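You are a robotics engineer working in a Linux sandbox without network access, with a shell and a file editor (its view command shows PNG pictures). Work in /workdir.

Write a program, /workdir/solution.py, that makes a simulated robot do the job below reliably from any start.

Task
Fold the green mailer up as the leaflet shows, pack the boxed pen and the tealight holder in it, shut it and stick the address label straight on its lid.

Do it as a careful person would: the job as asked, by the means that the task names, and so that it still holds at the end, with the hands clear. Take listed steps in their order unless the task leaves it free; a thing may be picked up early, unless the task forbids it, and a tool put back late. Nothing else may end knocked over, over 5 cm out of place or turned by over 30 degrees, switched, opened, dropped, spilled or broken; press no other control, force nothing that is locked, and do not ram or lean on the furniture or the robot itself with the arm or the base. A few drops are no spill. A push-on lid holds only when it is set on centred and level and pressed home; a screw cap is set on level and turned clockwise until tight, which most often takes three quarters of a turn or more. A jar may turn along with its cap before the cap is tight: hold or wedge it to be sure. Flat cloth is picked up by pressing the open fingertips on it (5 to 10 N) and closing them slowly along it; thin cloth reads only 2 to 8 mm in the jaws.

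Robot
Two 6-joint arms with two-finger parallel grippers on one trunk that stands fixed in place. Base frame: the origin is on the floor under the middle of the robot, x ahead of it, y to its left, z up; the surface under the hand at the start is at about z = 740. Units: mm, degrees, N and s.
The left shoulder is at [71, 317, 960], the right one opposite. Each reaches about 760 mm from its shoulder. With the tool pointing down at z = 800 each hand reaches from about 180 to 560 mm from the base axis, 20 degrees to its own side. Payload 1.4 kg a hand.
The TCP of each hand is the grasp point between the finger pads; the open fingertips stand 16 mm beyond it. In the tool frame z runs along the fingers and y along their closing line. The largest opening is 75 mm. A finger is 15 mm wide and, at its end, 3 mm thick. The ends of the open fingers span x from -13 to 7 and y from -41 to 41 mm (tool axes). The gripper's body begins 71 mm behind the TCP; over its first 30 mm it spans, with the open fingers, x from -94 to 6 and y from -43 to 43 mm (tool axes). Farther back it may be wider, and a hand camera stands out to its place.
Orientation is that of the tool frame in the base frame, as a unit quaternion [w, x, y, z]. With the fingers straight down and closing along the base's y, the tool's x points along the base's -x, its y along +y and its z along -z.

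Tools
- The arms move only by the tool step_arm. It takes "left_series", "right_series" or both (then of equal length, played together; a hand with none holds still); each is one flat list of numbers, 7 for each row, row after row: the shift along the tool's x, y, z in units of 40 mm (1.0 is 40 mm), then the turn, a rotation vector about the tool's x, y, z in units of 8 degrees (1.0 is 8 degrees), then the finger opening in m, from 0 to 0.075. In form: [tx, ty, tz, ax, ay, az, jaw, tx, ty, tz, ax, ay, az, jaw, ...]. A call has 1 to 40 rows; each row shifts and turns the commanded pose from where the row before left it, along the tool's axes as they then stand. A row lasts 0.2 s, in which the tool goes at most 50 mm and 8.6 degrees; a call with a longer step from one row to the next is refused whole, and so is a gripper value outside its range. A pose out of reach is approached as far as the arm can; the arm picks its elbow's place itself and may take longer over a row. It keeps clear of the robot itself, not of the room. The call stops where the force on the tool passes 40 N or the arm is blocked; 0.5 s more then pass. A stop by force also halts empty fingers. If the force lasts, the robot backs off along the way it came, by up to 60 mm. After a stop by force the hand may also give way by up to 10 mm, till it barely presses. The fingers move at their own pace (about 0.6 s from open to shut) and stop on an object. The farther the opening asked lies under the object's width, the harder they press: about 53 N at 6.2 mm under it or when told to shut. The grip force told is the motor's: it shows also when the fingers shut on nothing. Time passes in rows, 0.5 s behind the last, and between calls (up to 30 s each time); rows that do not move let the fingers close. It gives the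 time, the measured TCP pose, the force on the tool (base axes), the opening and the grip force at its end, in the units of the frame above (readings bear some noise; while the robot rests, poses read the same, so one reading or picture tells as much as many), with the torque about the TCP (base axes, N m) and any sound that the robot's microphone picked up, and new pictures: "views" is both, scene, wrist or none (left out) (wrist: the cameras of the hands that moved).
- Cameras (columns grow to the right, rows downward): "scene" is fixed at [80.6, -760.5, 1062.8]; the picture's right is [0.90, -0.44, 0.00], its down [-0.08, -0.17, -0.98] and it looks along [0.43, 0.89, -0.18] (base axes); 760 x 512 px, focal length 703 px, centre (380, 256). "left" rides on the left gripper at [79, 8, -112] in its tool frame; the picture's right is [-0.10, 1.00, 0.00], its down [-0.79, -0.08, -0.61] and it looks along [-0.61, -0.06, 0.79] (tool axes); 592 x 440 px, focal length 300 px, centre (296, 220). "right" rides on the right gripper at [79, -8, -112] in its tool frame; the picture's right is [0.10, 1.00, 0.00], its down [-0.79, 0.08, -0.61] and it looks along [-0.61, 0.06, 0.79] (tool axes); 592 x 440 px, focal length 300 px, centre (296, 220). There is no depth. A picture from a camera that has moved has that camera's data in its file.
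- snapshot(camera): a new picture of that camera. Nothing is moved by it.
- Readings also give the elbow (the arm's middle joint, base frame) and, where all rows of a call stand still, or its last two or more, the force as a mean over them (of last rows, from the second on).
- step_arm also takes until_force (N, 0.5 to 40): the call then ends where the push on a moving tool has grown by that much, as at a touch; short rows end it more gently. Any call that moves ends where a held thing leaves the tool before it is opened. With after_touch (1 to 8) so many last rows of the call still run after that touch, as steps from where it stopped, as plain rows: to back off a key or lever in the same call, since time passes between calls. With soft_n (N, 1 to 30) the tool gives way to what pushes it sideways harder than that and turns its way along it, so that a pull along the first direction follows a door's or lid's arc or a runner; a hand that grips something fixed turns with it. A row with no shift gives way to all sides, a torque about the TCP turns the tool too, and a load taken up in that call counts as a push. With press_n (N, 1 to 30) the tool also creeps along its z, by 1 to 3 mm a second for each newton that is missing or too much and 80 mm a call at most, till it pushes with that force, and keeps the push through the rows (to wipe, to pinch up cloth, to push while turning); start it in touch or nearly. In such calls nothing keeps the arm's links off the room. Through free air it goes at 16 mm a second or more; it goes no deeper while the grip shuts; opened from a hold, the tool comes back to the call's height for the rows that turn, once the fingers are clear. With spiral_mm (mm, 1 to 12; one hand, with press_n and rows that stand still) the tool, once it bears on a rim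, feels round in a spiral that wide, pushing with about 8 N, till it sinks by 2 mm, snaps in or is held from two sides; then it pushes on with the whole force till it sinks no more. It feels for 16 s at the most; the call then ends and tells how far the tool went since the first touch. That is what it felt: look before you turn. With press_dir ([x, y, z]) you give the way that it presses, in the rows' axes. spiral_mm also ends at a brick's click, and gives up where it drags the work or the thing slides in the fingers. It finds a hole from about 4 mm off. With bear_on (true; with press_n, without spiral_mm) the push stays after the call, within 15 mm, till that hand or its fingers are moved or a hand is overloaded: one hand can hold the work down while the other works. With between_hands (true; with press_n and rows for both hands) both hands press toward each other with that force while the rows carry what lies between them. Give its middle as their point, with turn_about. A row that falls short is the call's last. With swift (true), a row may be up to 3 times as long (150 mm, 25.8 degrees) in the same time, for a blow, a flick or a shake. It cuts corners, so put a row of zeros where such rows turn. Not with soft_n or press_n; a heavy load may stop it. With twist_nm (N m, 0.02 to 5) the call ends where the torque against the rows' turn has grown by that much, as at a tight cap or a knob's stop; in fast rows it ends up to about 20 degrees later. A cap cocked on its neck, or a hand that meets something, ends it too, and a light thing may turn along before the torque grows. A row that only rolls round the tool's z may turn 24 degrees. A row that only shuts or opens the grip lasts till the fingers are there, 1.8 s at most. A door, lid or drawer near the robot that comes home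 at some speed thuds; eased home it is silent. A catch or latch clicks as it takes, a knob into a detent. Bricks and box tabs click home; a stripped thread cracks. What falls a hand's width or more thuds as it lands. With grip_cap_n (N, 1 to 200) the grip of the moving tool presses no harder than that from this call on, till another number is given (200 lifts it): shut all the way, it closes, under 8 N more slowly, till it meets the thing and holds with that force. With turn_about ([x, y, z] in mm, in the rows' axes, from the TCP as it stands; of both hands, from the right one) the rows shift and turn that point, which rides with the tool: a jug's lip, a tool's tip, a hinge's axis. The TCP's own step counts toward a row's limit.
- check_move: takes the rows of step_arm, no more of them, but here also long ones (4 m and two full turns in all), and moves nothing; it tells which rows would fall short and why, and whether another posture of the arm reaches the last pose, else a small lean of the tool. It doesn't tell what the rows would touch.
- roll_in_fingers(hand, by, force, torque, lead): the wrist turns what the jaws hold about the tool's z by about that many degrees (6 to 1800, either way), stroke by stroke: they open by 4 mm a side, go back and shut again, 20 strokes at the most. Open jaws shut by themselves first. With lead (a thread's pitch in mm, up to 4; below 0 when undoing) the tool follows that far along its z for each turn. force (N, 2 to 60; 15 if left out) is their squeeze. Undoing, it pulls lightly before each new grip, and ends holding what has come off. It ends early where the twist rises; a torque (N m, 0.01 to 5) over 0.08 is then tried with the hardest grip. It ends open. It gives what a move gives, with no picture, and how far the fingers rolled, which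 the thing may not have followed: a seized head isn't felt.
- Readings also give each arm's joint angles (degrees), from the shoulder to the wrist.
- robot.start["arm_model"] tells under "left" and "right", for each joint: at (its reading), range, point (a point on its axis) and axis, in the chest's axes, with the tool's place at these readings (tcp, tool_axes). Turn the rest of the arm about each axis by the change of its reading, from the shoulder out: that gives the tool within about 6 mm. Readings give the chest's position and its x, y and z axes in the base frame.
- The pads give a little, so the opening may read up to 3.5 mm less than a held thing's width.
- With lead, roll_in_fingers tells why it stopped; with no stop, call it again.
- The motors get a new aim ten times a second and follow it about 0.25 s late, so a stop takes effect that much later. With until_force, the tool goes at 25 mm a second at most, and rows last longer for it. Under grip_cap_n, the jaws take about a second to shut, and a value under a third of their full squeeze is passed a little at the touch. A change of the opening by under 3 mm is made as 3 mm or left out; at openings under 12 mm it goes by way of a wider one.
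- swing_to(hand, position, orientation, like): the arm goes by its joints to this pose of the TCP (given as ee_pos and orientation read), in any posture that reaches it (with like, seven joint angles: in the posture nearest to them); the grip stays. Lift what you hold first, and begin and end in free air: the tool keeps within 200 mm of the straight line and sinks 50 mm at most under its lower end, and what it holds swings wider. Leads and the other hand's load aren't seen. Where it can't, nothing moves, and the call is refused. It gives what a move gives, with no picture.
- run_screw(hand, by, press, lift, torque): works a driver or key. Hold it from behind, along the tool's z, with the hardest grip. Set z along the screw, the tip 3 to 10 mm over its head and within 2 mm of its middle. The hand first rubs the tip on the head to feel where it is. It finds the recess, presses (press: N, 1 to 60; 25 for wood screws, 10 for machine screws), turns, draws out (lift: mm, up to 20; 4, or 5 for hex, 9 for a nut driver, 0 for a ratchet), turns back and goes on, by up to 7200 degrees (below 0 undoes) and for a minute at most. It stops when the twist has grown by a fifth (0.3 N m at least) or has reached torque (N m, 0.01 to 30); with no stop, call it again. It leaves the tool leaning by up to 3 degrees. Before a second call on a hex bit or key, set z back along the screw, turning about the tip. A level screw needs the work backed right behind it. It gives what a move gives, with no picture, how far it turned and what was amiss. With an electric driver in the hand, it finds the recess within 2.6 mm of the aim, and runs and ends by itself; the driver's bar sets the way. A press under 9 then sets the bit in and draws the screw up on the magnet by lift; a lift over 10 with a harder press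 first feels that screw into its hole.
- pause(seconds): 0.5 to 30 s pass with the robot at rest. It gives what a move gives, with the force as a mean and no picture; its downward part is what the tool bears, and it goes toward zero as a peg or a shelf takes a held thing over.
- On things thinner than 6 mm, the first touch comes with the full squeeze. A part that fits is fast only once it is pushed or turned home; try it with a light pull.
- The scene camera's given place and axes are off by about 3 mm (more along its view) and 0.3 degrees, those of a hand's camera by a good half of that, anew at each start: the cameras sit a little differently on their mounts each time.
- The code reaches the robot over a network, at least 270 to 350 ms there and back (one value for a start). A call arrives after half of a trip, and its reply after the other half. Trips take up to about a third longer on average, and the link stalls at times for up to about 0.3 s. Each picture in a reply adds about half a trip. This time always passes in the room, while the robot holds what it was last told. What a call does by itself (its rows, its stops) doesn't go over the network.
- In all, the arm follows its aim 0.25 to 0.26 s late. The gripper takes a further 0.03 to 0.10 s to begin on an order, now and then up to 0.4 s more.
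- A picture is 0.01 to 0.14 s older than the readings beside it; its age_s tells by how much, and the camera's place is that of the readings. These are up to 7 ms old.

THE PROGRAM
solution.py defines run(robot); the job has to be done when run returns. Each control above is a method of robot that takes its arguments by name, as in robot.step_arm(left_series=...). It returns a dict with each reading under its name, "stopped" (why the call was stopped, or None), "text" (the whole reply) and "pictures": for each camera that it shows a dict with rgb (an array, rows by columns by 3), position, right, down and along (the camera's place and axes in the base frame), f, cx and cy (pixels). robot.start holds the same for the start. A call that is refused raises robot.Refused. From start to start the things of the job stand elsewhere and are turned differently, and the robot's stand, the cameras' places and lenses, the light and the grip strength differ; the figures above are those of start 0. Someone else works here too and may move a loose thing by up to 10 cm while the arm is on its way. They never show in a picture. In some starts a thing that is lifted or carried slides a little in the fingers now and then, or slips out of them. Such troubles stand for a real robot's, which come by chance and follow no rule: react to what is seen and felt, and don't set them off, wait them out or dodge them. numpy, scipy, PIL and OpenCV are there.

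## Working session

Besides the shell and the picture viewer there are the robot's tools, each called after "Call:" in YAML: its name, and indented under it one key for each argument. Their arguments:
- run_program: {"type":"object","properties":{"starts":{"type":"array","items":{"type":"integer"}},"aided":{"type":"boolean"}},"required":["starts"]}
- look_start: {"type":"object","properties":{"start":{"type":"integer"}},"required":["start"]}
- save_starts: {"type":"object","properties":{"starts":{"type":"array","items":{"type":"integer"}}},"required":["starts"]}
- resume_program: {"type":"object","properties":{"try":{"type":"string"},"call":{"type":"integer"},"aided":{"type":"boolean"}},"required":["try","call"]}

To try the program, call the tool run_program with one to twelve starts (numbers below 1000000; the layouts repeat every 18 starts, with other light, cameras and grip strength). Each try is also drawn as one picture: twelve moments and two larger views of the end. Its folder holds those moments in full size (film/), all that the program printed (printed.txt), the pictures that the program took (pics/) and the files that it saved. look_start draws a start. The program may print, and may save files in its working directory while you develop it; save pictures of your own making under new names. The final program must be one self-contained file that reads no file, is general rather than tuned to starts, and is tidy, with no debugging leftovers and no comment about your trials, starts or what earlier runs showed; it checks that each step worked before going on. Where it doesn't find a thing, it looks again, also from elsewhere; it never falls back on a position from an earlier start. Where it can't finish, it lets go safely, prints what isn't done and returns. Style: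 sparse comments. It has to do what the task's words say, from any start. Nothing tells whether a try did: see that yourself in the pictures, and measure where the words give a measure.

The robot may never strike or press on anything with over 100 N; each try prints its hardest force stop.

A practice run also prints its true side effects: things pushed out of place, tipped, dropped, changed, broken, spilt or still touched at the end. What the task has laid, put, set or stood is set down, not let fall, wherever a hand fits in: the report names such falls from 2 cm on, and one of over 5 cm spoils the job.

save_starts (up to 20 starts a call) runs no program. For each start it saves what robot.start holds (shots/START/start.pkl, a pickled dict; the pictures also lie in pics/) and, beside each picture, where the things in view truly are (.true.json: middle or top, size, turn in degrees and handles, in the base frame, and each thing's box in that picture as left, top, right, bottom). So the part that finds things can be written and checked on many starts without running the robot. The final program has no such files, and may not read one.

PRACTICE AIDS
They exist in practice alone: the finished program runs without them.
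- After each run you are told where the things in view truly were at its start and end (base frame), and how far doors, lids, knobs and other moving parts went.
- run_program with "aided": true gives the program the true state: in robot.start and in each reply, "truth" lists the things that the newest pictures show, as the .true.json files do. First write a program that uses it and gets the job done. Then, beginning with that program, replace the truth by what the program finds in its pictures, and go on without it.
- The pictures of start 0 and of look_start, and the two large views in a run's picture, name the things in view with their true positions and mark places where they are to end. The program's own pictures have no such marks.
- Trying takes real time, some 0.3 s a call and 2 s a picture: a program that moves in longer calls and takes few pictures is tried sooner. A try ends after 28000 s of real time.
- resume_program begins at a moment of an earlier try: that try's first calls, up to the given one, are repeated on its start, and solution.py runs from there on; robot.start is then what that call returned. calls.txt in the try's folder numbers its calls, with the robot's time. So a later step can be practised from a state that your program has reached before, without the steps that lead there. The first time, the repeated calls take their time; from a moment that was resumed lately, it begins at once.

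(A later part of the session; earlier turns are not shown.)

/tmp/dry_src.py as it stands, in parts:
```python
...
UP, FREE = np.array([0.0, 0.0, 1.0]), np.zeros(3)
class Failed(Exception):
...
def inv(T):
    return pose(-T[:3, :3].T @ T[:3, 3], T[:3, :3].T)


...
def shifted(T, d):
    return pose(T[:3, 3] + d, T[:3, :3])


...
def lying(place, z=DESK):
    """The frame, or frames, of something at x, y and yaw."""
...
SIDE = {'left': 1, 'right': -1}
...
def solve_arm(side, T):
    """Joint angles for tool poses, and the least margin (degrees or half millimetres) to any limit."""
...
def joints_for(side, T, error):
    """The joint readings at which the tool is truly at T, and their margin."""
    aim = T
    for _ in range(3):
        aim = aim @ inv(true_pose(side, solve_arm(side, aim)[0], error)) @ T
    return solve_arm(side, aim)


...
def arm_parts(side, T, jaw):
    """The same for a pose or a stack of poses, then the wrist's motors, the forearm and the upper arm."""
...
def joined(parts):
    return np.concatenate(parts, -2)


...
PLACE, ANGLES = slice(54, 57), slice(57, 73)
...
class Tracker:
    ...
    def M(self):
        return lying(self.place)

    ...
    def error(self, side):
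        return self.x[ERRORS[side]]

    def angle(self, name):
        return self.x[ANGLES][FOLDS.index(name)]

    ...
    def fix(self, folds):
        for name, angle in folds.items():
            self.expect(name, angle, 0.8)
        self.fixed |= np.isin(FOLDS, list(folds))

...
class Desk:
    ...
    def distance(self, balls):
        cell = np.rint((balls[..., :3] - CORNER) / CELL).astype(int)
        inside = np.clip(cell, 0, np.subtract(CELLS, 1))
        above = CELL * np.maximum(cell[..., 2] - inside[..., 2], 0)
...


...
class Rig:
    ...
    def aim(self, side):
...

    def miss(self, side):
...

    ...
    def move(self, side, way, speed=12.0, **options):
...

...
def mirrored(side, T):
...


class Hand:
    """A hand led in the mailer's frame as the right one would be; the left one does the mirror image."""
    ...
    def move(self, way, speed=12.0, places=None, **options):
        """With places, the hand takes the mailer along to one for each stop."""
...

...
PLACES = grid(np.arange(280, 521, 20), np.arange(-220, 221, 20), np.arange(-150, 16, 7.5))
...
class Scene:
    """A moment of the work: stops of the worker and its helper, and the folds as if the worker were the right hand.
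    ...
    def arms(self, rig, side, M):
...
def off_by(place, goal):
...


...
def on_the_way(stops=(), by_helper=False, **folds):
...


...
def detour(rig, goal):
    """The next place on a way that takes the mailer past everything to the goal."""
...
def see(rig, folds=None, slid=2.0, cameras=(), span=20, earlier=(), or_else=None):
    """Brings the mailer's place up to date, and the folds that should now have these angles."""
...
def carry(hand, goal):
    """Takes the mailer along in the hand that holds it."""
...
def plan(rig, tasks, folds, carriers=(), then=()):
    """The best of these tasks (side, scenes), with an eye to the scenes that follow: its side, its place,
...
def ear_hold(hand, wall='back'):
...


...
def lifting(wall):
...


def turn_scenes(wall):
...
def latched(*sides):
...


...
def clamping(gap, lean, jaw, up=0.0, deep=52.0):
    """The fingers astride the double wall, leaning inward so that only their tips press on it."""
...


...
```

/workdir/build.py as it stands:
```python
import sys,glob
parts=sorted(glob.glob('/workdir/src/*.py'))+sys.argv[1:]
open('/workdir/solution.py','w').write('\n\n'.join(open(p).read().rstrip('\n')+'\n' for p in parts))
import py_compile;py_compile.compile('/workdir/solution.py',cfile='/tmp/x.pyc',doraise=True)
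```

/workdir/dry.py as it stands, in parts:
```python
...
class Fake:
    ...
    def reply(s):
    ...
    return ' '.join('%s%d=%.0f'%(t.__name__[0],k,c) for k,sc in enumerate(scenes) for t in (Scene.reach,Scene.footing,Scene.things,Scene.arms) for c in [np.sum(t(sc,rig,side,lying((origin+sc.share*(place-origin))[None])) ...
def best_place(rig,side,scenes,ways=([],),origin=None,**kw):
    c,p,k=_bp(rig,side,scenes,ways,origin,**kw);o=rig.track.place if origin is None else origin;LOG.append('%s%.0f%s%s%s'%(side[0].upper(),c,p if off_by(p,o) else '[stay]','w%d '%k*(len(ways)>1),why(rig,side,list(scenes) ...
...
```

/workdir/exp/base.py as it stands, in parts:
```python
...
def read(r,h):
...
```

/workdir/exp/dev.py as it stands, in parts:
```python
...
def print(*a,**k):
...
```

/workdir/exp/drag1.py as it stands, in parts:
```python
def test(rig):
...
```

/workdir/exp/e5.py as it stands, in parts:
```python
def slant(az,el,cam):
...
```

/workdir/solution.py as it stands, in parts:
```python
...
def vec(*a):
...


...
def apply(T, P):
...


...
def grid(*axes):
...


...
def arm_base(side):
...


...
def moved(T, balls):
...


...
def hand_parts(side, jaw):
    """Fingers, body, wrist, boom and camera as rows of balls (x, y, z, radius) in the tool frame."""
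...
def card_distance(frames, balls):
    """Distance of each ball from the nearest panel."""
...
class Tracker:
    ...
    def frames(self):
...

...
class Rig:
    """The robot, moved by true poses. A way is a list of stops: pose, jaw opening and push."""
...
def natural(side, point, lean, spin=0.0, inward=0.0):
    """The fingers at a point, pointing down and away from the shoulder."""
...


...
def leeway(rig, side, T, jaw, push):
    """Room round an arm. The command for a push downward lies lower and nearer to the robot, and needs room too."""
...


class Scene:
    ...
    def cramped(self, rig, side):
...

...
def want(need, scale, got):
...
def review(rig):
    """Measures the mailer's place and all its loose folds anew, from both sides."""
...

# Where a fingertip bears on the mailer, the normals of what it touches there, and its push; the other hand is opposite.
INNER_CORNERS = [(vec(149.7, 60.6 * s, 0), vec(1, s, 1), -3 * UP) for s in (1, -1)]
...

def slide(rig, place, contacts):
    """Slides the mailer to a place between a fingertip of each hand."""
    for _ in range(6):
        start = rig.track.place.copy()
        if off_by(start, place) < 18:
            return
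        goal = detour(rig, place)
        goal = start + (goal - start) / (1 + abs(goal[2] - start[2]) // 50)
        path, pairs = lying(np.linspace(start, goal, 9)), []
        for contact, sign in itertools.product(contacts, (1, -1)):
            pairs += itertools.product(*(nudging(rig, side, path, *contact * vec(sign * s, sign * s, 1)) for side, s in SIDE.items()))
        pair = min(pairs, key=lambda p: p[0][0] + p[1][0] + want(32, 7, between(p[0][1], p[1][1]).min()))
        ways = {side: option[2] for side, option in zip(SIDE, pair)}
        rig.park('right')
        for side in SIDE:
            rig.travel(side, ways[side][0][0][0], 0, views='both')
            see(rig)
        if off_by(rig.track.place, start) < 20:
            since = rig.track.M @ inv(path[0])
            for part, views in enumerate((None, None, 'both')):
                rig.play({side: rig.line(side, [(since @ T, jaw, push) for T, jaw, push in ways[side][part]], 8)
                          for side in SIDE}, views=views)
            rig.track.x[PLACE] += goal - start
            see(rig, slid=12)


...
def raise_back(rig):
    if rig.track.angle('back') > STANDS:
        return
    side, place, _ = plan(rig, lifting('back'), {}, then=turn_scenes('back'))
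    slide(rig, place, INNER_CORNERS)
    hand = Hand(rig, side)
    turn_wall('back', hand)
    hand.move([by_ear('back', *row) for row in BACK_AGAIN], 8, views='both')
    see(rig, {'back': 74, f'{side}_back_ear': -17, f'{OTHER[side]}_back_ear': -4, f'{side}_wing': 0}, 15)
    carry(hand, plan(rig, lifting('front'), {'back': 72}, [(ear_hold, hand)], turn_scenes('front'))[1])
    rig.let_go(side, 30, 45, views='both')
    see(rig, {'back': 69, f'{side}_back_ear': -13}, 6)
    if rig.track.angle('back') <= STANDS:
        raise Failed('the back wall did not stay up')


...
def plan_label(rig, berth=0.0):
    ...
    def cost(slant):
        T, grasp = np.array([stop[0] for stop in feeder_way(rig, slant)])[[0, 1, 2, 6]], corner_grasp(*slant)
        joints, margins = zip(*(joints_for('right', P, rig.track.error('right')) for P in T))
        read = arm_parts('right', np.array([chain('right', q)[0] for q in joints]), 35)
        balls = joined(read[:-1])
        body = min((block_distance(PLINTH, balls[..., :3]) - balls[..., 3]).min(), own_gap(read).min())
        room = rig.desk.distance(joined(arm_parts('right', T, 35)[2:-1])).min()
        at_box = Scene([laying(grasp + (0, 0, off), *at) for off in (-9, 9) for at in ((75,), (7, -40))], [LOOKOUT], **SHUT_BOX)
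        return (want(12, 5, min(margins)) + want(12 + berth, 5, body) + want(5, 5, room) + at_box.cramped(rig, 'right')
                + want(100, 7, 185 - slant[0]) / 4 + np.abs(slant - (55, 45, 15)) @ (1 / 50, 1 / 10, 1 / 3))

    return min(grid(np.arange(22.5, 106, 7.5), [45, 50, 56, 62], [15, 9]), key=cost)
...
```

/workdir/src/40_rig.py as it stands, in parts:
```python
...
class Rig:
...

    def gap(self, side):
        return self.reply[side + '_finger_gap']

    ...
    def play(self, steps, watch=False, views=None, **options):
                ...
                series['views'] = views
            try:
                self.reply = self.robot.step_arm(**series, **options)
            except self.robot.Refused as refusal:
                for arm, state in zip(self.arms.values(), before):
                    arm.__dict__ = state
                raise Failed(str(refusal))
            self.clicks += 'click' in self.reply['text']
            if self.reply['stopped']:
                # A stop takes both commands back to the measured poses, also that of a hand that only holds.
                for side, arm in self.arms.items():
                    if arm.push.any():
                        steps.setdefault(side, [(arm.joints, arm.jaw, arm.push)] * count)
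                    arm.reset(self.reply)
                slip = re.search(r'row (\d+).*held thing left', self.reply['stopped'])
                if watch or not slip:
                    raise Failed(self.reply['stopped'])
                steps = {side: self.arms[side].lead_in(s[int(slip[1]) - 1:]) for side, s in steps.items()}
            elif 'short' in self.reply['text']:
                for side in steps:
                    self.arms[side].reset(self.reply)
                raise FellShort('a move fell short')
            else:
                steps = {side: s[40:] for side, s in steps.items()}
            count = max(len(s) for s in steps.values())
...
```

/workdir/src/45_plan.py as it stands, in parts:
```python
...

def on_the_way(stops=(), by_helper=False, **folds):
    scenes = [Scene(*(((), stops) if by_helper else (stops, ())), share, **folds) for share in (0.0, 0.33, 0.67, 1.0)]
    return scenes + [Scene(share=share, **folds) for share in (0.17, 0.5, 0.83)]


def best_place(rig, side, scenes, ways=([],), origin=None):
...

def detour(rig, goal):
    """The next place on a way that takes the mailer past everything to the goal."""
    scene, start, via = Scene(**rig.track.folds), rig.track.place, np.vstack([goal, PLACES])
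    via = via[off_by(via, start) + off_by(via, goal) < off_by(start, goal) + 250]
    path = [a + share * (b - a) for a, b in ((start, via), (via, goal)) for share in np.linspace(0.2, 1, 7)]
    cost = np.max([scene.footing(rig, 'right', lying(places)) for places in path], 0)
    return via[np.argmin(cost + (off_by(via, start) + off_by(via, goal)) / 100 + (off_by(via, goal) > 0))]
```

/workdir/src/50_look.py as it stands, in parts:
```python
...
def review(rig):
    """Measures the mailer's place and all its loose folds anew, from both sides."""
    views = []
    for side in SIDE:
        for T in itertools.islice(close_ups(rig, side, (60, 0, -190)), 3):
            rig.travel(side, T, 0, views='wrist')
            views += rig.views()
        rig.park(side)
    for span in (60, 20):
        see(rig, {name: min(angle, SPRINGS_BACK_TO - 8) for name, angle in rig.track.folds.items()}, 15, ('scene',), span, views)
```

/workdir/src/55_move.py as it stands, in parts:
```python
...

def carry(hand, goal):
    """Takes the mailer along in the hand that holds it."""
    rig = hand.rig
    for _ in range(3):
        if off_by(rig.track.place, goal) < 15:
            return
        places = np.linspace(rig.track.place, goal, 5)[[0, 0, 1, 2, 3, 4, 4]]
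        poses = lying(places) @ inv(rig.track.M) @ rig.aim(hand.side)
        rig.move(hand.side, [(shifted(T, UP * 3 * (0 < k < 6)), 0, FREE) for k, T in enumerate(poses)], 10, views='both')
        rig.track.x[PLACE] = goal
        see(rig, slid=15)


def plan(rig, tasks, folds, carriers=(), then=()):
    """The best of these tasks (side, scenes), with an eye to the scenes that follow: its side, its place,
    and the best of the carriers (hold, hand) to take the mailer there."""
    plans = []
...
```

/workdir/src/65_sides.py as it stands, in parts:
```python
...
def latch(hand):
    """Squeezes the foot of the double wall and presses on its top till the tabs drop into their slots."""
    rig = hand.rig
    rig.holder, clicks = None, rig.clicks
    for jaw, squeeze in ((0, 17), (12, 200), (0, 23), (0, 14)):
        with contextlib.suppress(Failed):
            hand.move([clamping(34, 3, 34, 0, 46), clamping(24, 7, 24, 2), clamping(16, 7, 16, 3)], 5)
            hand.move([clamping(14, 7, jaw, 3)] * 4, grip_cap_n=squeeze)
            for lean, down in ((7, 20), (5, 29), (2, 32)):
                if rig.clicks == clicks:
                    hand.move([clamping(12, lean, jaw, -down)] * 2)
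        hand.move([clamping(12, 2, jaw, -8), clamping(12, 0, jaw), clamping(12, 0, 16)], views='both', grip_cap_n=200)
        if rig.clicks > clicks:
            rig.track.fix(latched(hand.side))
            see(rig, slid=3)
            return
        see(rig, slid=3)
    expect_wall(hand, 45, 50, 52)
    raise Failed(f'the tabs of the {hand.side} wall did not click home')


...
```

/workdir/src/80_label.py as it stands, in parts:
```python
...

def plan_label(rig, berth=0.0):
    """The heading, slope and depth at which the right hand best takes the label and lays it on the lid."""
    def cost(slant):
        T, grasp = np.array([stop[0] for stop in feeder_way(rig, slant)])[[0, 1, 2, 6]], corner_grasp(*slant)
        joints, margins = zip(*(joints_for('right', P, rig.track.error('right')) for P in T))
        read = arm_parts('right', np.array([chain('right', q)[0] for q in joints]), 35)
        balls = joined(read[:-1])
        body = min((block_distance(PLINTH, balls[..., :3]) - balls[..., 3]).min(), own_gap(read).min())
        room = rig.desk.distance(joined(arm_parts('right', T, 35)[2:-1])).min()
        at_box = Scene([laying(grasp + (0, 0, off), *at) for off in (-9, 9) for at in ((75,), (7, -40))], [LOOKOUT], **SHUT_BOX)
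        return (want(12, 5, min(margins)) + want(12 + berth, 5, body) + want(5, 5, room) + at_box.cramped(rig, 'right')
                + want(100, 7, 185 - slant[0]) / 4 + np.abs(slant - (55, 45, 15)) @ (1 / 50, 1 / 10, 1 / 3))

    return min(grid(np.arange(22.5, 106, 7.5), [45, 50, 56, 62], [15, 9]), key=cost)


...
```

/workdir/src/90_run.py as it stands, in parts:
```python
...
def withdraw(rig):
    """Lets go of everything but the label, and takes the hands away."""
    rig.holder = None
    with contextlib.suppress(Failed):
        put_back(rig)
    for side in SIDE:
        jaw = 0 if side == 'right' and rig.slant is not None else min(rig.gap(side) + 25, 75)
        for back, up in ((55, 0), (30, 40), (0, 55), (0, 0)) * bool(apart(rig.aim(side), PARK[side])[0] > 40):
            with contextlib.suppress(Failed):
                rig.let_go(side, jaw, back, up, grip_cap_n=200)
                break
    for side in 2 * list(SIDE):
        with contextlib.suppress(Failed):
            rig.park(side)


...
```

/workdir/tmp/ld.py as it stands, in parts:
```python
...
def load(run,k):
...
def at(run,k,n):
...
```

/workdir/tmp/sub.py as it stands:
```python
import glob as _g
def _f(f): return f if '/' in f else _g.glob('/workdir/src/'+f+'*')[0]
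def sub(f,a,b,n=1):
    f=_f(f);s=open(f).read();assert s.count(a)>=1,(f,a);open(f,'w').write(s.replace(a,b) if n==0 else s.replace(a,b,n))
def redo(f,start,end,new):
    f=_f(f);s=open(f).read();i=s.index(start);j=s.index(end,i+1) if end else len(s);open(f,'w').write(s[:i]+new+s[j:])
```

```bash
cd /workdir && cat > tmp/ed.py <<'EOF'
exec(open('tmp/sub.py').read())
sub('40_','''    def gap(self, side):''','''    def slack(self, side):
        """A hard push that is not felt has been taken back by the robot."""
        push = self.arms[side].push
        return np.linalg.norm(push) > 18 and self.miss(side) < 15 and -push @ self.reply[side + '_wrist_force'] < 0.35 * push @ push

    def gap(self, side):''')
sub('40_','''            if self.reply['stopped']:
''','''            stopped = self.reply['stopped'] or 'the arm was blocked' * any(map(self.slack, steps))
            if stopped:
''')
sub('40_',"held thing left', self.reply['stopped'])","held thing left', stopped)")
sub('40_',"raise Failed(self.reply['stopped'])","raise Failed(stopped)")
sub('65_','''        hand.move([clamping(12, 2, jaw, -8), clamping(12, 0, jaw), clamping(12, 0, 16)], views='both', grip_cap_n=200)
''','''        with contextlib.suppress(Failed):
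            hand.move([clamping(12, 2, jaw, -8), clamping(12, 0, jaw), clamping(12, 0, 16)], views='both', grip_cap_n=200)
''')
sub('50_',"15, ('scene',), span, views)\n","""15, ('scene',), span, views)
    # A double wall that stands by itself has its tabs in their slots.
    for side in SIDE:
        if rig.track.angle(side + '_outer') > 80 and rig.track.angle(side + '_top') + rig.track.angle(side + '_inner') > 160:
            rig.track.fix(latched(side))
""")
redo('45_','def on_the_way','def best_place','''def on_the_way(stops=(), by_helper=False, **folds):
    return [Scene(*(((), stops) if by_helper else (stops, ())), share, **folds) for share in np.linspace(0, 1, 7)]


''')
redo('45_','def detour',None,'''def detour(rig, goal, carrier=None):
    """The next place on a way that takes the mailer, and the hand that carries it, past everything to the goal."""
    holds = [[(mirrored(side, inv(rig.track.M) @ rig.aim(side)), 0, FREE)] * (side == carrier) for side in ('right', 'left')]
    scene, start, via = Scene(*holds, **rig.track.folds), rig.track.place, np.vstack([goal, PLACES])
    via = via[off_by(via, start) + off_by(via, goal) < off_by(start, goal) + (150 if carrier else 250)]
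    path = [a + share * (b - a) for a, b in ((start, via), (via, goal)) for share in np.linspace(0.2, 1, 7)]
    cost = np.max([sum(test(rig, 'right', lying(places)) for test in (scene.footing, scene.reach, scene.things)) for places in path], 0)
    return via[np.argmin(cost + (off_by(via, start) + off_by(via, goal)) / 100 + (off_by(via, goal) > 0))]
''')
redo('55_','def carry','def plan','''def carry(hand, goal):
    """Takes the mailer along in the hand that holds it."""
    rig = hand.rig
    if off_by(rig.track.place, goal) < 15:
        return
    for place in (detour(rig, goal, hand.side), goal, goal):
        places = np.linspace(rig.track.place, place, 5)[[0, 0, 1, 2, 3, 4, 4]]
        poses = lying(places) @ inv(rig.track.M) @ rig.aim(hand.side)
        rig.move(hand.side, [(shifted(T, UP * 3 * (0 < k < 6)), 0, FREE) for k, T in enumerate(poses)], 10, views='both')
        rig.track.x[PLACE] = place
        see(rig, slid=15)
        if off_by(rig.track.place, goal) < 15:
            return


''')
EOF
python3 tmp/ed.py && cat > tmp/t1.py <<'EOF'
exec(open('/workdir/tmp/ld.py').read())
import glob
for run in sorted(glob.glob('runs/102_start*')):
    run=run.split('/')[1]
    L=[l for l in open('runs/%s/trace.txt'%run) if 'raise_back:1651' in l];n=int(L[0].split()[0]);side={'L':'left','R':'right'}[L[0].split()[2]]
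    rig=at(run,1,n);hand=Hand(rig,side);t0=time.time()
    H=mirrored(side,ear_hold(hand)[2][0]);rig.arms[side].joints=joints_for(side,rig.track.M@H,rig.track.error(side))[0]
    sd,g,_=plan(rig, lifting('front'), {'back': 72}, [(ear_hold, hand)], turn_scenes('front'));t1=time.time()
    via=detour(rig,g,side)
    T=lying(np.vstack([np.linspace(rig.track.place,via,20),np.linspace(via,g,20)]))@H
    print(run,rig.track.place,via,g,'min room %.0f ik %.0f'%(rig.desk.distance(joined(arm_parts(side,T,0)[:-1])).min(),solve_arm(side,T)[1].min()),'%.1f %.1f'%(t1-t0,time.time()-t1))
EOF
python3 tmp/t1.py
```

```text
102_start109 [405.6 -97.4 -69. ] [453.  -7. -75.] [453.  -7. -75.] min room 53 ik 21 8.0 0.9
102_start110 [470.5  94.8 -50. ] [447.  106.  -62.5] [447.  106.  -62.5] min room 28 ik 21 8.4 0.7
102_start111 [451.8 -96.6 -68. ] [494.  -54.  -72.5] [494.  -54.  -72.5] min room 53 ik 23 10.1 0.6
102_start112 [455.3 -28.3 -63. ] [466.  40. -65.] [466.  40. -65.] min room 50 ik 22 7.9 0.6
102_start113 [445.1 -26.8 -65. ] [507.  -26.  -72.5] [507.  -26.  -72.5] min room 45 ik 17 7.4 0.5
102_start114 [ 446.3 -105.3  -44. ] [433.  -33.  -42.5] [433.  -33.  -42.5] min room 21 ik 25 7.6 0.6
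102_start115 [ 427.3 -104.6  -51. ] [440. -27. -45.] [440. -27. -45.] min room 34 ik 24 7.8 0.7
102_start116 [391.9 -71.1 -73. ] [446.  14. -75.] [446.  14. -75.] min room 89 ik 22 7.6 0.9
102_start117 [ 423.1  100.8 -133. ] [ 447.    67.  -132.5] [ 447.    67.  -132.5] min room 44 ik 28 7.2 0.4
102_start118 [405.  -63.9 -49. ] [400.  40. -45.] [427.   73.  -47.5] min room 15 ik 17 7.3 1.2
102_start121 [ 436.4 -220.   -50. ] [ 420.  -100.   -37.5] [400.  47. -30.] min room 4 ik 12 7.5 2.9
102_start125 [ 495.    26.2 -145. ] [ 453.    47.  -132.5] [ 453.    47.  -132.5] min room 44 ik 29 7.2 0.4
```

```bash
cd /workdir && cat > tmp/ed.py <<'EOF'
exec(open('tmp/sub.py').read())
redo('55_','# Where a fingertip','def slide','''# The notch between an ear and a side flap takes a fingertip.
NOTCH = vec(149.7, 60.6, 0)
TIP_STANCES = grid([-5, 10, 25], [-60, 0, 60], [-40, 0, 40])


def nudging(rig, side, path, corner):
    """The cost, the arm's shape and the stops for a closed finger that goes along in one of the four notches."""
    spot, out, push = NOTCH * corner, corner + UP, -3 * UP
    options, fingers = [], joined(hand_parts(side, 0)[:2])[:, :3]
    for lean, spin, inward in TIP_STANCES:
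        T = inv(path[4]) @ natural(side, apply(path[4], spot), lean, spin, inward)
        depth = (spot - apply(T, fingers)) * out
        bearing = depth[apply(T, fingers)[:, 2] < 5].max(0)
        wedge = (bearing - depth[fingers[:, 2] > 15].max(0)).max()
        poses = path @ shifted(T, out * bearing)
        parts = arm_parts(side, poses[::2], 0)
        # A fingertip that leans outward and slides outward on the desk digs in.
        outward = np.diff(np.linalg.norm(poses[:, :2, 3] - arm_base(side)[:2], axis=1)).clip(0).sum()
        card = card_distance(rig.track.frames(), moved(rig.track.M @ np.linalg.inv(path[::2]), joined(parts[2:])))
        cost = (want(14, 5, solve_arm(side, poses)[1].min()) + want(10, 5, leeway(rig, side, poses[::2], 0, push).min())
                + want(10, 5, card.min()) + want(14, 5, poses[:, 0, 3].min() - rig.desk.edge)
                + wedge / 2 + abs(spin) / 200 + abs(inward) / 200 + outward * (lean + 5) / 400)
        options.append((cost, poses, joined(parts)))
    clear, ranked = path[:, :3, :3] @ corner, []
    for cost, T, balls in sorted(options, key=lambda option: option[0])[:6]:
        rubs = [FREE] + [1.8 * step / max(np.linalg.norm(step), 1) for step in np.diff(T[:, :3, 3], axis=0)]
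        taking = [(shifted(T[0], 7 * clear[0] + UP * z), 0, f) for z, f in ((40, FREE), (4, FREE), (0, FREE), (0, push))]
        going = [(shifted(P, c), 0, push + rub) for P, c, rub in zip(T, clear, rubs)]
        leaving = [(shifted(T[-1], away * clear[-1] + UP * z), 0, f)
                   for away, z, f in ((0, 0, push), (4, 1, FREE), (9, 6, FREE), (9, 40, FREE))]
        ranked.append((cost, balls, (taking, going, leaving)))
    return ranked


''')
sub('55_','def slide(rig, place, contacts):','def slide(rig, place):')
sub('55_','''Slides the mailer to''','''Slides the flat blank to''')
sub('55_','''        for contact, sign in itertools.product(contacts, (1, -1)):
            pairs += itertools.product(*(nudging(rig, side, path, *contact * vec(sign * s, sign * s, 1)) for side, s in SIDE.items()))
''','''        for corner in grid([1, -1], [1, -1], [0]):
            pairs += itertools.product(*(nudging(rig, side, path, sign * corner) for side, sign in SIDE.items()))
''')
sub('60_','slide(rig, place, INNER_CORNERS)','slide(rig, place)')
sub('80_','''        return (want(12, 5, min(margins)) + want(12 + berth, 5, body) + want(5, 5, room) + at_box.cramped(rig, 'right')
                + want(100, 7, 185 - slant[0]) / 4 + np.abs(slant - (55, 45, 15)) @ (1 / 50, 1 / 10, 1 / 3))
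''','''        oddness = np.abs(slant - (55, 45, 15)) @ (1 / 50, 1 / 10, 1 / 3) + want(slant[0], 7, 95)
        return want(12, 5, min(margins)) + want(12 + berth, 5, body) + want(5, 5, room) + at_box.cramped(rig, 'right') + oddness
''')
EOF
python3 tmp/ed.py && cat > tmp/t1.py <<'EOF'
exec(open('/workdir/tmp/ld.py').read())
rig=load('102_start113',1)
old={};exec('\n\n'.join(open('/workdir/old/src_run102/'+f).read() for f in sorted(os.listdir('/workdir/old/src_run102')) if f.endswith('.py')),old)
path=lying(np.linspace(rig.track.place,rig.track.place+vec(30,-50,10),9))
for side,s in SIDE.items():
    a=old['nudging'](rig,side,path,*old['INNER_CORNERS'][1]*vec(-s,-s,1));b=nudging(rig,side,path,s*vec(-1,1,0))
    print([round(x[0]-y[0],6) for x,y in zip(a,b)],max(np.abs(p[0]-q[0]).max()+np.abs(p[2]-q[2]).max() for x,y in zip(a,b) for u,v in zip(x[2],y[2]) for p,q in zip(u,v)))
print([ (want(100,7,185-a)/4,want(a,7,95)) for a in (80,97,105)])
EOF
python3 tmp/t1.py; python3 -m pyflakes solution.py 2>&1 | head; python3 build.py; awk 'length>130' solution.py | wc -l; wc solution.py
```

```text
[np.float64(0.0), np.float64(0.0), np.float64(0.0), np.float64(0.0), np.float64(0.0), np.float64(0.0)] 4.440892098500626e-16
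[np.float64(0.0), np.float64(0.0), np.float64(0.0), np.float64(0.0), np.float64(0.0), np.float64(0.0)] 4.440892098500626e-16
[(np.float64(0.12238541488923828), np.float64(0.11731916609425078)), (np.float64(1.3881769689014591), np.float64(1.33071219744735)), (np.float64(4.352927015831913), np.float64(4.172733883598096))]
python3.13: No module named pyflakes
14
  2436  14315 111756 solution.py
```

```bash
cd /workdir && python3 build.py exp/dev.py && python3 -c "
import ast;ast.parse(open('solution.py').read())"
```

```text
(no output)
```

Call:
run_program:
  starts: [126,127,131,133,134,136,137,138,139,140,141,142]
  aided: true

```text
start 126: the program ran to its end; ended at 834 s after 266 calls; force stops 0; side effects: none; picture: runs/103_start126/film.png
truly, at the start (base frame, mm): green mailer middle [391.0, 113.0, 741.0], turned -75.0 degrees; boxed pen middle [478.0, 519.0, 758.0], turned 28.0 degrees; green mailer inside top [395.0, 114.0, 743.0], turned -75.0 degrees; tealight holder middle [536.0, 447.0, 759.0], turned 26.0 degrees; address label middle [386.0, -282.0, 815.0], turned -76.0 degrees; green mailer left inner wall middle [337.0, 314.0, 741.0], turned to 0.0 degrees (shut 90.0, open 0.0); green mailer left wall top middle [346.0, 278.0, 741.0], turned to 0.0 degrees (shut 90.0, open 0.0); green mailer left front ear middle [270.0, 206.0, 741.0], turned to -0.0 degrees (shut 90.0, open 0.0); green mailer left outer wall middle [356.0, 241.0, 741.0], turned to -0.0 degrees (shut 90.0, open 0.0); label feeder middle [425.0, -272.0, 777.0], turned -76.0 degrees; green mailer left back ear middle [448.0, 254.0, 741.0], turned to 0.0 degrees (shut 90.0, open 0.0); green mailer front wall middle [301.0, 88.0, 741.0], turned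 to -0.0 degrees (shut 90.0, open 0.0); green mailer back wall middle [482.0, 137.0, 741.0], turned to -0.0 degrees (shut 90.0, open 0.0); green mailer left lid wing middle [541.0, 270.0, 741.0], turned to 0.0 degrees (shut 90.0, open 0.0); order board middle [500.0, 474.0, 744.0], turned 26.0 degrees; green mailer right front ear middle [334.0, -28.0, 741.0], turned to -0.0 degrees (shut 90.0, open 0.0)
truly, at the end (base frame, mm): green mailer middle [414.0, 47.0, 741.0], turned -83.0 degrees; address label middle [412.0, 28.0, 810.0], turned -86.0 degrees; label feeder middle [425.0, -272.0, 777.0], turned -76.0 degrees; green mailer left wall top middle [403.0, 141.0, 811.0], turned to 81.6 degrees (shut 90.0, open 0.0); green mailer left outer wall middle [402.0, 144.0, 776.0], turned to 89.7 degrees (shut 90.0, open 0.0); green mailer left inner wall middle [403.0, 137.0, 778.0], turned to 97.8 degrees (shut 90.0, open 0.0); green mailer left lid wing middle [406.0, 127.0, 783.0], turned to 103.1 degrees (shut 90.0, open 0.0); order board middle [500.0, 474.0, 744.0], turned 26.0 degrees; green mailer right wall top middle [425.0, -48.0, 811.0], turned to 81.7 degrees (shut 90.0, open 0.0); green mailer lid middle [414.0, 47.0, 808.0], turned to 91.2 degrees (shut 90.0, open 0.0); green mailer right front ear middle [392.0, -52.0, 775.0], turned to 89.5 degrees (shut 90.0, open 0.0); green mailer front wall middle [355.0, 40.0, 776.0], turned to 89.3 degrees (shut 90.0, open 0.0); green mailer tuck flap middle [358.0, 40.0, 775.0], turned to 88.4 degrees (shut 90.0, open 0.0); green mailer right outer wall middle [425.0, -51.0, 776.0], turned to 89.7 degrees (shut 90.0, open 0.0); green mailer right inner wall middle [424.0, -44.0, 778.0], turned to 97.7 degrees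 (shut 90.0, open 0.0); green mailer back wall middle [472.0, 53.0, 776.0], turned to 91.1 degrees (shut 90.0, open 0.0)
truly, parts that move: green mailer left inner wall turns from 90 (shut) to 0 (open) degrees: 0 at the start, 0 to 102.4 on the way, 97.8 at the end; green mailer left wall top turns from 90 (shut) to 0 (open) degrees: 0 at the start, 0 to 97.9 on the way, 81.6 at the end; green mailer left front ear turns from 90 (shut) to 0 (open) degrees: -0 at the start, -45.6 to 172 on the way, 89.5 at the end; green mailer left outer wall turns from 90 (shut) to 0 (open) degrees: -0 at the start, -1.4 to 90.4 on the way, 89.7 at the end; green mailer left back ear turns from 90 (shut) to 0 (open) degrees: 0 at the start, -34.1 to 168.8 on the way, 89.5 at the end; green mailer front wall turns from 90 (shut) to 0 (open) degrees: -0 at the start, -0 to 154.5 on the way, 89.3 at the end; green mailer back wall turns from 90 (shut) to 0 (open) degrees: -0 at the start, -0 to 141.2 on the way, 91.1 at the end; green mailer left lid wing turns from 90 (shut) to 0 (open) degrees: 0 at the start, 0 to 172 on the way, 103.1 at the end
calls 26 51 88 126 158 185 198 235 265 266

start 127: the program ran to its end; ended at 831 s after 271 calls; force stops 0; side effects: none; picture: runs/103_start127/film.png
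truly, at the start (base frame, mm): green mailer middle [294.0, -56.0, 741.0], turned -93.0 degrees; boxed pen middle [269.0, 392.0, 758.0], turned 54.0 degrees; green mailer inside top [298.0, -57.0, 743.0], turned -93.0 degrees; tealight holder middle [353.0, 352.0, 759.0], turned 52.0 degrees; address label middle [275.0, -364.0, 815.0], turned -118.0 degrees; green mailer back wall middle [387.0, -61.0, 741.0], turned to -0.0 degrees (shut 90.0, open 0.0); green mailer left inner wall middle [303.0, 151.0, 741.0], turned to 0.0 degrees (shut 90.0, open 0.0); green mailer left wall top middle [301.0, 114.0, 741.0], turned to 0.0 degrees (shut 90.0, open 0.0); green mailer left outer wall middle [300.0, 76.0, 741.0], turned to -0.0 degrees (shut 90.0, open 0.0); green mailer right back ear middle [380.0, -182.0, 741.0], turned to 0.0 degrees (shut 90.0, open 0.0); green mailer right outer wall middle [288.0, -189.0, 741.0], turned to -0.0 degrees (shut 90.0, open 0.0); green mailer left back ear middle [391.0, 61.0, 741.0], turned to 0.0 degrees (shut 90.0, open 0.0); green mailer front wall middle [201.0, -52.0, 741.0], turned to 0.0 degrees (shut 90.0, open 0.0); green mailer right wall top middle [286.0, -227.0, 741.0], turned to 0.0 degrees (shut 90.0, open 0.0); green mailer lid middle [479.0, -65.0, 741.0], turned to -0.0 degrees (shut 90.0, open 0.0); green mailer right front ear middle [196.0, -173.0, 741.0], turned to -0.0 degrees (shut 90.0, open 0.0)
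truly, at the end (base frame, mm): green mailer middle [410.0, 25.0, 741.0], turned -84.0 degrees; address label middle [413.0, 9.0, 810.0], turned -81.0 degrees; label feeder middle [310.0, -382.0, 777.0], turned -118.0 degrees; order board middle [309.0, 361.0, 744.0], turned 52.0 degrees; green mailer left wall top middle [400.0, 120.0, 811.0], turned to 80.7 degrees (shut 90.0, open 0.0); green mailer left outer wall middle [400.0, 123.0, 776.0], turned to 89.7 degrees (shut 90.0, open 0.0); green mailer left inner wall middle [400.0, 116.0, 778.0], turned to 98.6 degrees (shut 90.0, open 0.0); green mailer left lid wing middle [403.0, 106.0, 783.0], turned to 103.2 degrees (shut 90.0, open 0.0); green mailer right wall top middle [420.0, -69.0, 810.0], turned to 92.1 degrees (shut 90.0, open 0.0); green mailer right front ear middle [387.0, -73.0, 775.0], turned to 89.5 degrees (shut 90.0, open 0.0); green mailer right outer wall middle [420.0, -73.0, 776.0], turned to 89.6 degrees (shut 90.0, open 0.0); green mailer right inner wall middle [419.0, -66.0, 776.0], turned to 87.3 degrees (shut 90.0, open 0.0); green mailer right lid wing middle [420.0, -60.0, 782.0], turned to 92.7 degrees (shut 90.0, open 0.0); green mailer lid middle [410.0, 25.0, 808.0], turned to 91.3 degrees (shut 90.0, open 0.0); green mailer front wall middle [351.0, 19.0, 776.0], turned to 89.3 degrees (shut 90.0, open 0.0); green mailer tuck flap middle [354.0, 19.0, 775.0], turned to 88.3 degrees (shut 90.0, open 0.0)
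truly, parts that move: green mailer back wall turns from 90 (shut) to 0 (open) degrees: -0 at the start, -0 to 144.5 on the way, 91 at the end; green mailer left inner wall turns from 90 (shut) to 0 (open) degrees: 0 at the start, -0.1 to 110.9 on the way, 98.6 at the end; green mailer left wall top turns from 90 (shut) to 0 (open) degrees: 0 at the start, 0 to 95.8 on the way, 80.7 at the end; green mailer left outer wall turns from 90 (shut) to 0 (open) degrees: -0 at the start, -2.5 to 90.4 on the way, 89.7 at the end; green mailer right back ear turns from 90 (shut) to 0 (open) degrees: 0 at the start, -4 to 170.6 on the way, 89.5 at the end; green mailer right outer wall turns from 90 (shut) to 0 (open) degrees: -0 at the start, -0 to 90.4 on the way, 89.6 at the end; green mailer left back ear turns from 90 (shut) to 0 (open) degrees: 0 at the start, -36.9 to 168.3 on the way, 89.5 at the end; green mailer front wall turns from 90 (shut) to 0 (open) degrees: 0 at the start, 0 to 157 on the way, 89.3 at the end
calls 25 51 88 126 164 188 202 239 270 271

start 131: the program ran to its end; ended at 913 s after 292 calls; force stops 0; side effects: none; picture: runs/103_start131/film.png
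truly, at the start (base frame, mm): green mailer middle [394.0, 44.0, 741.0], turned -21.0 degrees; boxed pen middle [404.0, 397.0, 758.0], turned -145.0 degrees; green mailer inside top [396.0, 47.0, 743.0], turned -21.0 degrees; tealight holder middle [339.0, 462.0, 759.0], turned -147.0 degrees; address label middle [385.0, -324.0, 815.0], turned -63.0 degrees; label feeder middle [421.0, -306.0, 777.0], turned -63.0 degrees; order board middle [377.0, 439.0, 744.0], turned -147.0 degrees; green mailer right front ear middle [474.0, -86.0, 741.0], turned to -0.0 degrees (shut 90.0, open 0.0); green mailer left lid wing middle [356.0, 258.0, 741.0], turned to 0.0 degrees (shut 90.0, open 0.0); green mailer front wall middle [360.0, -43.0, 741.0], turned to 0.0 degrees (shut 90.0, open 0.0); green mailer tuck flap middle [493.0, 299.0, 741.0], turned to -0.0 degrees (shut 90.0, open 0.0)
truly, at the end (base frame, mm): green mailer middle [426.0, 44.0, 741.0], turned -81.0 degrees; address label middle [428.0, 24.0, 810.0], turned -83.0 degrees; label feeder middle [421.0, -306.0, 777.0], turned -63.0 degrees; order board middle [377.0, 439.0, 744.0], turned -147.0 degrees; green mailer left wall top middle [411.0, 138.0, 811.0], turned to 80.7 degrees (shut 90.0, open 0.0); green mailer left outer wall middle [411.0, 141.0, 776.0], turned to 89.7 degrees (shut 90.0, open 0.0); green mailer left inner wall middle [412.0, 134.0, 778.0], turned to 98.7 degrees (shut 90.0, open 0.0); green mailer left lid wing middle [415.0, 124.0, 783.0], turned to 103.1 degrees (shut 90.0, open 0.0); green mailer lid middle [426.0, 44.0, 808.0], turned to 91.3 degrees (shut 90.0, open 0.0); green mailer front wall middle [367.0, 35.0, 776.0], turned to 89.3 degrees (shut 90.0, open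 0.0); green mailer tuck flap middle [370.0, 35.0, 775.0], turned to 88.3 degrees (shut 90.0, open 0.0); green mailer right wall top middle [441.0, -50.0, 811.0], turned to 82.2 degrees (shut 90.0, open 0.0); green mailer right outer wall middle [441.0, -53.0, 776.0], turned to 89.7 degrees (shut 90.0, open 0.0); green mailer right inner wall middle [440.0, -46.0, 777.0], turned to 97.2 degrees (shut 90.0, open 0.0); green mailer back wall middle [484.0, 53.0, 776.0], turned to 91.0 degrees (shut 90.0, open 0.0)
truly, parts that move: green mailer right front ear turns from 90 (shut) to 0 (open) degrees: -0 at the start, -45 to 172 on the way, 89.5 at the end; green mailer left lid wing turns from 90 (shut) to 0 (open) degrees: 0 at the start, 0 to 172 on the way, 103.1 at the end; green mailer front wall turns from 90 (shut) to 0 (open) degrees: 0 at the start, 0 to 154.4 on the way, 89.3 at the end; green mailer tuck flap turns from 90 (shut) to 0 (open) degrees: -0 at the start, -1.4 to 130.2 on the way, 88.3 at the end; green mailer left front ear turns from 90 (shut) to 0 (open) degrees: -0 at the start, -45.4 to 172 on the way, 89.5 at the end; green mailer left back ear turns from 90 (shut) to 0 (open) degrees: 0 at the start, -11.8 to 167.1 on the way, 89.5 at the end; green mailer lid turns from 90 (shut) to 0 (open) degrees: -0 at the start, -1.9 to 91.5 on the way, 91.3 at the end; green mailer left inner wall turns from 90 (shut) to 0 (open) degrees: 0 at the start, -0.2 to 110.5 on the way, 98.7 at the end
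calls 25 79 110 149 180 206 222 259 291 292

start 133: the program ran to its end; ended at 822 s after 273 calls; force stops 0; side effects: none; picture: runs/103_start133/film.png
truly, at the start (base frame, mm): green mailer middle [405.0, -99.0, 741.0], turned -61.0 degrees; boxed pen middle [473.0, 287.0, 758.0], turned 134.0 degrees; green mailer inside top [408.0, -97.0, 743.0], turned -61.0 degrees; tealight holder middle [526.0, 363.0, 759.0], turned 132.0 degrees; address label middle [321.0, -441.0, 815.0], turned -96.0 degrees; green mailer front wall middle [323.0, -145.0, 741.0], turned to 0.0 degrees (shut 90.0, open 0.0); green mailer left inner wall middle [304.0, 83.0, 741.0], turned to 0.0 degrees (shut 90.0, open 0.0); green mailer right front ear middle [383.0, -250.0, 741.0], turned to -0.0 degrees (shut 90.0, open 0.0); green mailer left wall top middle [322.0, 50.0, 741.0], turned to 0.0 degrees (shut 90.0, open 0.0); green mailer right outer wall middle [470.0, -215.0, 741.0], turned to -0.0 degrees (shut 90.0, open 0.0); green mailer left outer wall middle [340.0, 17.0, 741.0], turned to -0.0 degrees (shut 90.0, open 0.0); green mailer right wall top middle [488.0, -249.0, 741.0], turned to 0.0 degrees (shut 90.0, open 0.0); green mailer left back ear middle [426.0, 52.0, 741.0], turned to 0.0 degrees (shut 90.0, open 0.0); green mailer left front ear middle [265.0, -38.0, 741.0], turned to -0.0 degrees (shut 90.0, open 0.0); green mailer back wall middle [487.0, -54.0, 741.0], turned to -0.0 degrees (shut 90.0, open 0.0); green mailer right inner wall middle [506.0, -281.0, 741.0], turned to 0.0 degrees (shut 90.0, open 0.0)
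truly, at the end (base frame, mm): green mailer middle [395.0, -6.0, 741.0], turned -88.0 degrees; address label middle [394.0, -25.0, 810.0], turned -91.0 degrees; label feeder middle [360.0, -445.0, 777.0], turned -96.0 degrees; green mailer right wall top middle [398.0, -102.0, 811.0], turned to 81.0 degrees (shut 90.0, open 0.0); order board middle [510.0, 321.0, 744.0], turned 132.0 degrees; green mailer right front ear middle [366.0, -102.0, 775.0], turned to 89.5 degrees (shut 90.0, open 0.0); green mailer left wall top middle [393.0, 89.0, 811.0], turned to 80.8 degrees (shut 90.0, open 0.0); green mailer right outer wall middle [399.0, -105.0, 776.0], turned to 89.7 degrees (shut 90.0, open 0.0); green mailer right inner wall middle [398.0, -98.0, 778.0], turned to 98.3 degrees (shut 90.0, open 0.0); green mailer left outer wall middle [392.0, 92.0, 776.0], turned to 89.7 degrees (shut 90.0, open 0.0); green mailer left inner wall middle [393.0, 85.0, 778.0], turned to 98.6 degrees (shut 90.0, open 0.0); green mailer left lid wing middle [394.0, 75.0, 783.0], turned to 103.1 degrees (shut 90.0, open 0.0); green mailer lid middle [396.0, -6.0, 808.0], turned to 91.3 degrees (shut 90.0, open 0.0); green mailer front wall middle [336.0, -8.0, 776.0], turned to 89.4 degrees (shut 90.0, open 0.0); green mailer tuck flap middle [339.0, -8.0, 775.0], turned to 88.3 degrees (shut 90.0, open 0.0); green mailer back wall middle [454.0, -5.0, 776.0], turned to 91.0 degrees (shut 90.0, open 0.0)
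truly, parts that move: green mailer front wall turns from 90 (shut) to 0 (open) degrees: 0 at the start, 0 to 153.7 on the way, 89.4 at the end; green mailer left inner wall turns from 90 (shut) to 0 (open) degrees: 0 at the start, 0 to 108.5 on the way, 98.6 at the end; green mailer right front ear turns from 90 (shut) to 0 (open) degrees: -0 at the start, -43.2 to 172 on the way, 89.5 at the end; green mailer left wall top turns from 90 (shut) to 0 (open) degrees: 0 at the start, 0 to 99.3 on the way, 80.8 at the end; green mailer right outer wall turns from 90 (shut) to 0 (open) degrees: -0 at the start, -0 to 90.4 on the way, 89.7 at the end; green mailer left outer wall turns from 90 (shut) to 0 (open) degrees: -0 at the start, -0.3 to 90.4 on the way, 89.7 at the end; green mailer right wall top turns from 90 (shut) to 0 (open) degrees: 0 at the start, 0 to 98 on the way, 81 at the end; green mailer left back ear turns from 90 (shut) to 0 (open) degrees: 0 at the start, -34.8 to 172 on the way, 89.5 at the end
calls 27 54 85 124 157 182 198 235 272 273

start 134: the program ran to its end; ended at 806 s after 249 calls; force stops 0; side effects: none; picture: runs/103_start134/film.png
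truly, at the start (base frame, mm): green mailer middle [336.0, 7.0, 741.0], turned -57.0 degrees; boxed pen middle [238.0, 454.0, 758.0], turned 40.0 degrees; green mailer inside top [340.0, 9.0, 743.0], turned -57.0 degrees; tealight holder middle [310.0, 395.0, 759.0], turned 38.0 degrees; address label middle [224.0, -367.0, 815.0], turned -96.0 degrees; green mailer front wall middle [259.0, -45.0, 741.0], turned to 0.0 degrees (shut 90.0, open 0.0); green mailer left back ear middle [347.0, 159.0, 741.0], turned to 0.0 degrees (shut 90.0, open 0.0); green mailer left inner wall middle [222.0, 181.0, 741.0], turned to 0.0 degrees (shut 90.0, open 0.0); green mailer left wall top middle [243.0, 149.0, 741.0], turned to 0.0 degrees (shut 90.0, open 0.0); green mailer left lid wing middle [430.0, 203.0, 741.0], turned to 0.0 degrees (shut 90.0, open 0.0); green mailer left outer wall middle [263.0, 118.0, 741.0], turned to -0.0 degrees (shut 90.0, open 0.0); green mailer right front ear middle [326.0, -145.0, 741.0], turned to -0.0 degrees (shut 90.0, open 0.0); green mailer left front ear middle [193.0, 57.0, 741.0], turned to -0.0 degrees (shut 90.0, open 0.0); order board middle [269.0, 414.0, 744.0], turned 38.0 degrees; green mailer right outer wall middle [410.0, -104.0, 741.0], turned to -0.0 degrees (shut 90.0, open 0.0); green mailer back wall middle [415.0, 58.0, 741.0], turned to -0.0 degrees (shut 90.0, open 0.0)
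truly, at the end (base frame, mm): green mailer middle [425.0, 42.0, 741.0], turned -82.0 degrees; address label middle [430.0, 20.0, 810.0], turned -78.0 degrees; label feeder middle [263.0, -371.0, 777.0], turned -96.0 degrees; order board middle [269.0, 414.0, 744.0], turned 38.0 degrees; green mailer left wall top middle [412.0, 136.0, 811.0], turned to 80.6 degrees (shut 90.0, open 0.0); green mailer left outer wall middle [411.0, 139.0, 776.0], turned to 89.7 degrees (shut 90.0, open 0.0); green mailer left inner wall middle [412.0, 132.0, 778.0], turned to 98.7 degrees (shut 90.0, open 0.0); green mailer left lid wing middle [415.0, 122.0, 783.0], turned to 103.1 degrees (shut 90.0, open 0.0); green mailer lid middle [426.0, 42.0, 808.0], turned to 91.3 degrees (shut 90.0, open 0.0); green mailer right wall top middle [439.0, -52.0, 811.0], turned to 80.9 degrees (shut 90.0, open 0.0); green mailer right front ear middle [406.0, -57.0, 775.0], turned to 89.5 degrees (shut 90.0, open 0.0); green mailer front wall middle [366.0, 33.0, 776.0], turned to 89.3 degrees (shut 90.0, open 0.0); green mailer tuck flap middle [369.0, 34.0, 775.0], turned to 88.4 degrees (shut 90.0, open 0.0); green mailer right outer wall middle [439.0, -56.0, 776.0], turned to 89.7 degrees (shut 90.0, open 0.0); green mailer right inner wall middle [438.0, -49.0, 778.0], turned to 98.5 degrees (shut 90.0, open 0.0); green mailer back wall middle [483.0, 50.0, 776.0], turned to 91.1 degrees (shut 90.0, open 0.0)
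truly, parts that move: green mailer front wall turns from 90 (shut) to 0 (open) degrees: 0 at the start, -0.1 to 154.2 on the way, 89.3 at the end; green mailer left back ear turns from 90 (shut) to 0 (open) degrees: 0 at the start, -35.1 to 167.7 on the way, 89.5 at the end; green mailer left inner wall turns from 90 (shut) to 0 (open) degrees: 0 at the start, -0.1 to 110.9 on the way, 98.7 at the end; green mailer left wall top turns from 90 (shut) to 0 (open) degrees: 0 at the start, -0.2 to 99.2 on the way, 80.6 at the end; green mailer left lid wing turns from 90 (shut) to 0 (open) degrees: 0 at the start, 0 to 172 on the way, 103.1 at the end; green mailer left outer wall turns from 90 (shut) to 0 (open) degrees: -0 at the start, -1.4 to 90.4 on the way, 89.7 at the end; green mailer right front ear turns from 90 (shut) to 0 (open) degrees: -0 at the start, -44.7 to 172 on the way, 89.5 at the end; green mailer left front ear turns from 90 (shut) to 0 (open) degrees: -0 at the start, -44.3 to 172 on the way, 89.5 at the end
calls 24 47 75 112 144 168 178 215 248 249

start 136: the program ran to its end; ended at 788 s after 253 calls; force stops 0; side effects: none; picture: runs/103_start136/film.png
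truly, at the start (base frame, mm): green mailer middle [293.0, -54.0, 741.0], turned -74.0 degrees; boxed pen middle [465.0, 404.0, 758.0], turned -6.0 degrees; green mailer inside top [296.0, -53.0, 743.0], turned -74.0 degrees; tealight holder middle [472.0, 312.0, 759.0], turned -8.0 degrees; address label middle [244.0, -358.0, 815.0], turned -105.0 degrees; green mailer left wall top middle [245.0, 110.0, 741.0], turned to 0.0 degrees (shut 90.0, open 0.0); green mailer left back ear middle [348.0, 88.0, 741.0], turned to 0.0 degrees (shut 90.0, open 0.0); green mailer front wall middle [203.0, -80.0, 741.0], turned to 0.0 degrees (shut 90.0, open 0.0); green mailer left inner wall middle [235.0, 146.0, 741.0], turned to 0.0 degrees (shut 90.0, open 0.0); green mailer left outer wall middle [256.0, 74.0, 741.0], turned to -0.0 degrees (shut 90.0, open 0.0); green mailer back wall middle [383.0, -28.0, 741.0], turned to -0.0 degrees (shut 90.0, open 0.0); green mailer right outer wall middle [329.0, -182.0, 741.0], turned to -0.0 degrees (shut 90.0, open 0.0); green mailer right front ear middle [237.0, -196.0, 741.0], turned to -0.0 degrees (shut 90.0, open 0.0); green mailer left lid wing middle [440.0, 105.0, 741.0], turned to 0.0 degrees (shut 90.0, open 0.0); green mailer left front ear middle [171.0, 37.0, 741.0], turned to -0.0 degrees (shut 90.0, open 0.0); green mailer right back ear middle [415.0, -145.0, 741.0], turned to 0.0 degrees (shut 90.0, open 0.0)
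truly, at the end (base frame, mm): green mailer middle [413.0, 13.0, 741.0], turned -85.0 degrees; address label middle [417.0, -5.0, 810.0], turned -82.0 degrees; label feeder middle [285.0, -368.0, 777.0], turned -104.0 degrees; order board middle [458.0, 354.0, 744.0], turned -8.0 degrees; green mailer left wall top middle [405.0, 108.0, 811.0], turned to 80.3 degrees (shut 90.0, open 0.0); green mailer left outer wall middle [405.0, 111.0, 776.0], turned to 89.7 degrees (shut 90.0, open 0.0); green mailer left inner wall middle [406.0, 104.0, 778.0], turned to 99.1 degrees (shut 90.0, open 0.0); green mailer left lid wing middle [408.0, 94.0, 783.0], turned to 103.1 degrees (shut 90.0, open 0.0); green mailer right wall top middle [421.0, -82.0, 811.0], turned to 81.2 degrees (shut 90.0, open 0.0); green mailer right outer wall middle [421.0, -85.0, 776.0], turned to 89.7 degrees (shut 90.0, open 0.0); green mailer right inner wall middle [421.0, -78.0, 778.0], turned to 98.1 degrees (shut 90.0, open 0.0); green mailer right lid wing middle [422.0, -73.0, 782.0], turned to 92.1 degrees (shut 90.0, open 0.0); green mailer lid middle [414.0, 13.0, 808.0], turned to 91.3 degrees (shut 90.0, open 0.0); green mailer front wall middle [354.0, 8.0, 776.0], turned to 89.3 degrees (shut 90.0, open 0.0); green mailer tuck flap middle [357.0, 9.0, 775.0], turned to 88.4 degrees (shut 90.0, open 0.0); green mailer back wall middle [472.0, 18.0, 776.0], turned to 91.0 degrees (shut 90.0, open 0.0)
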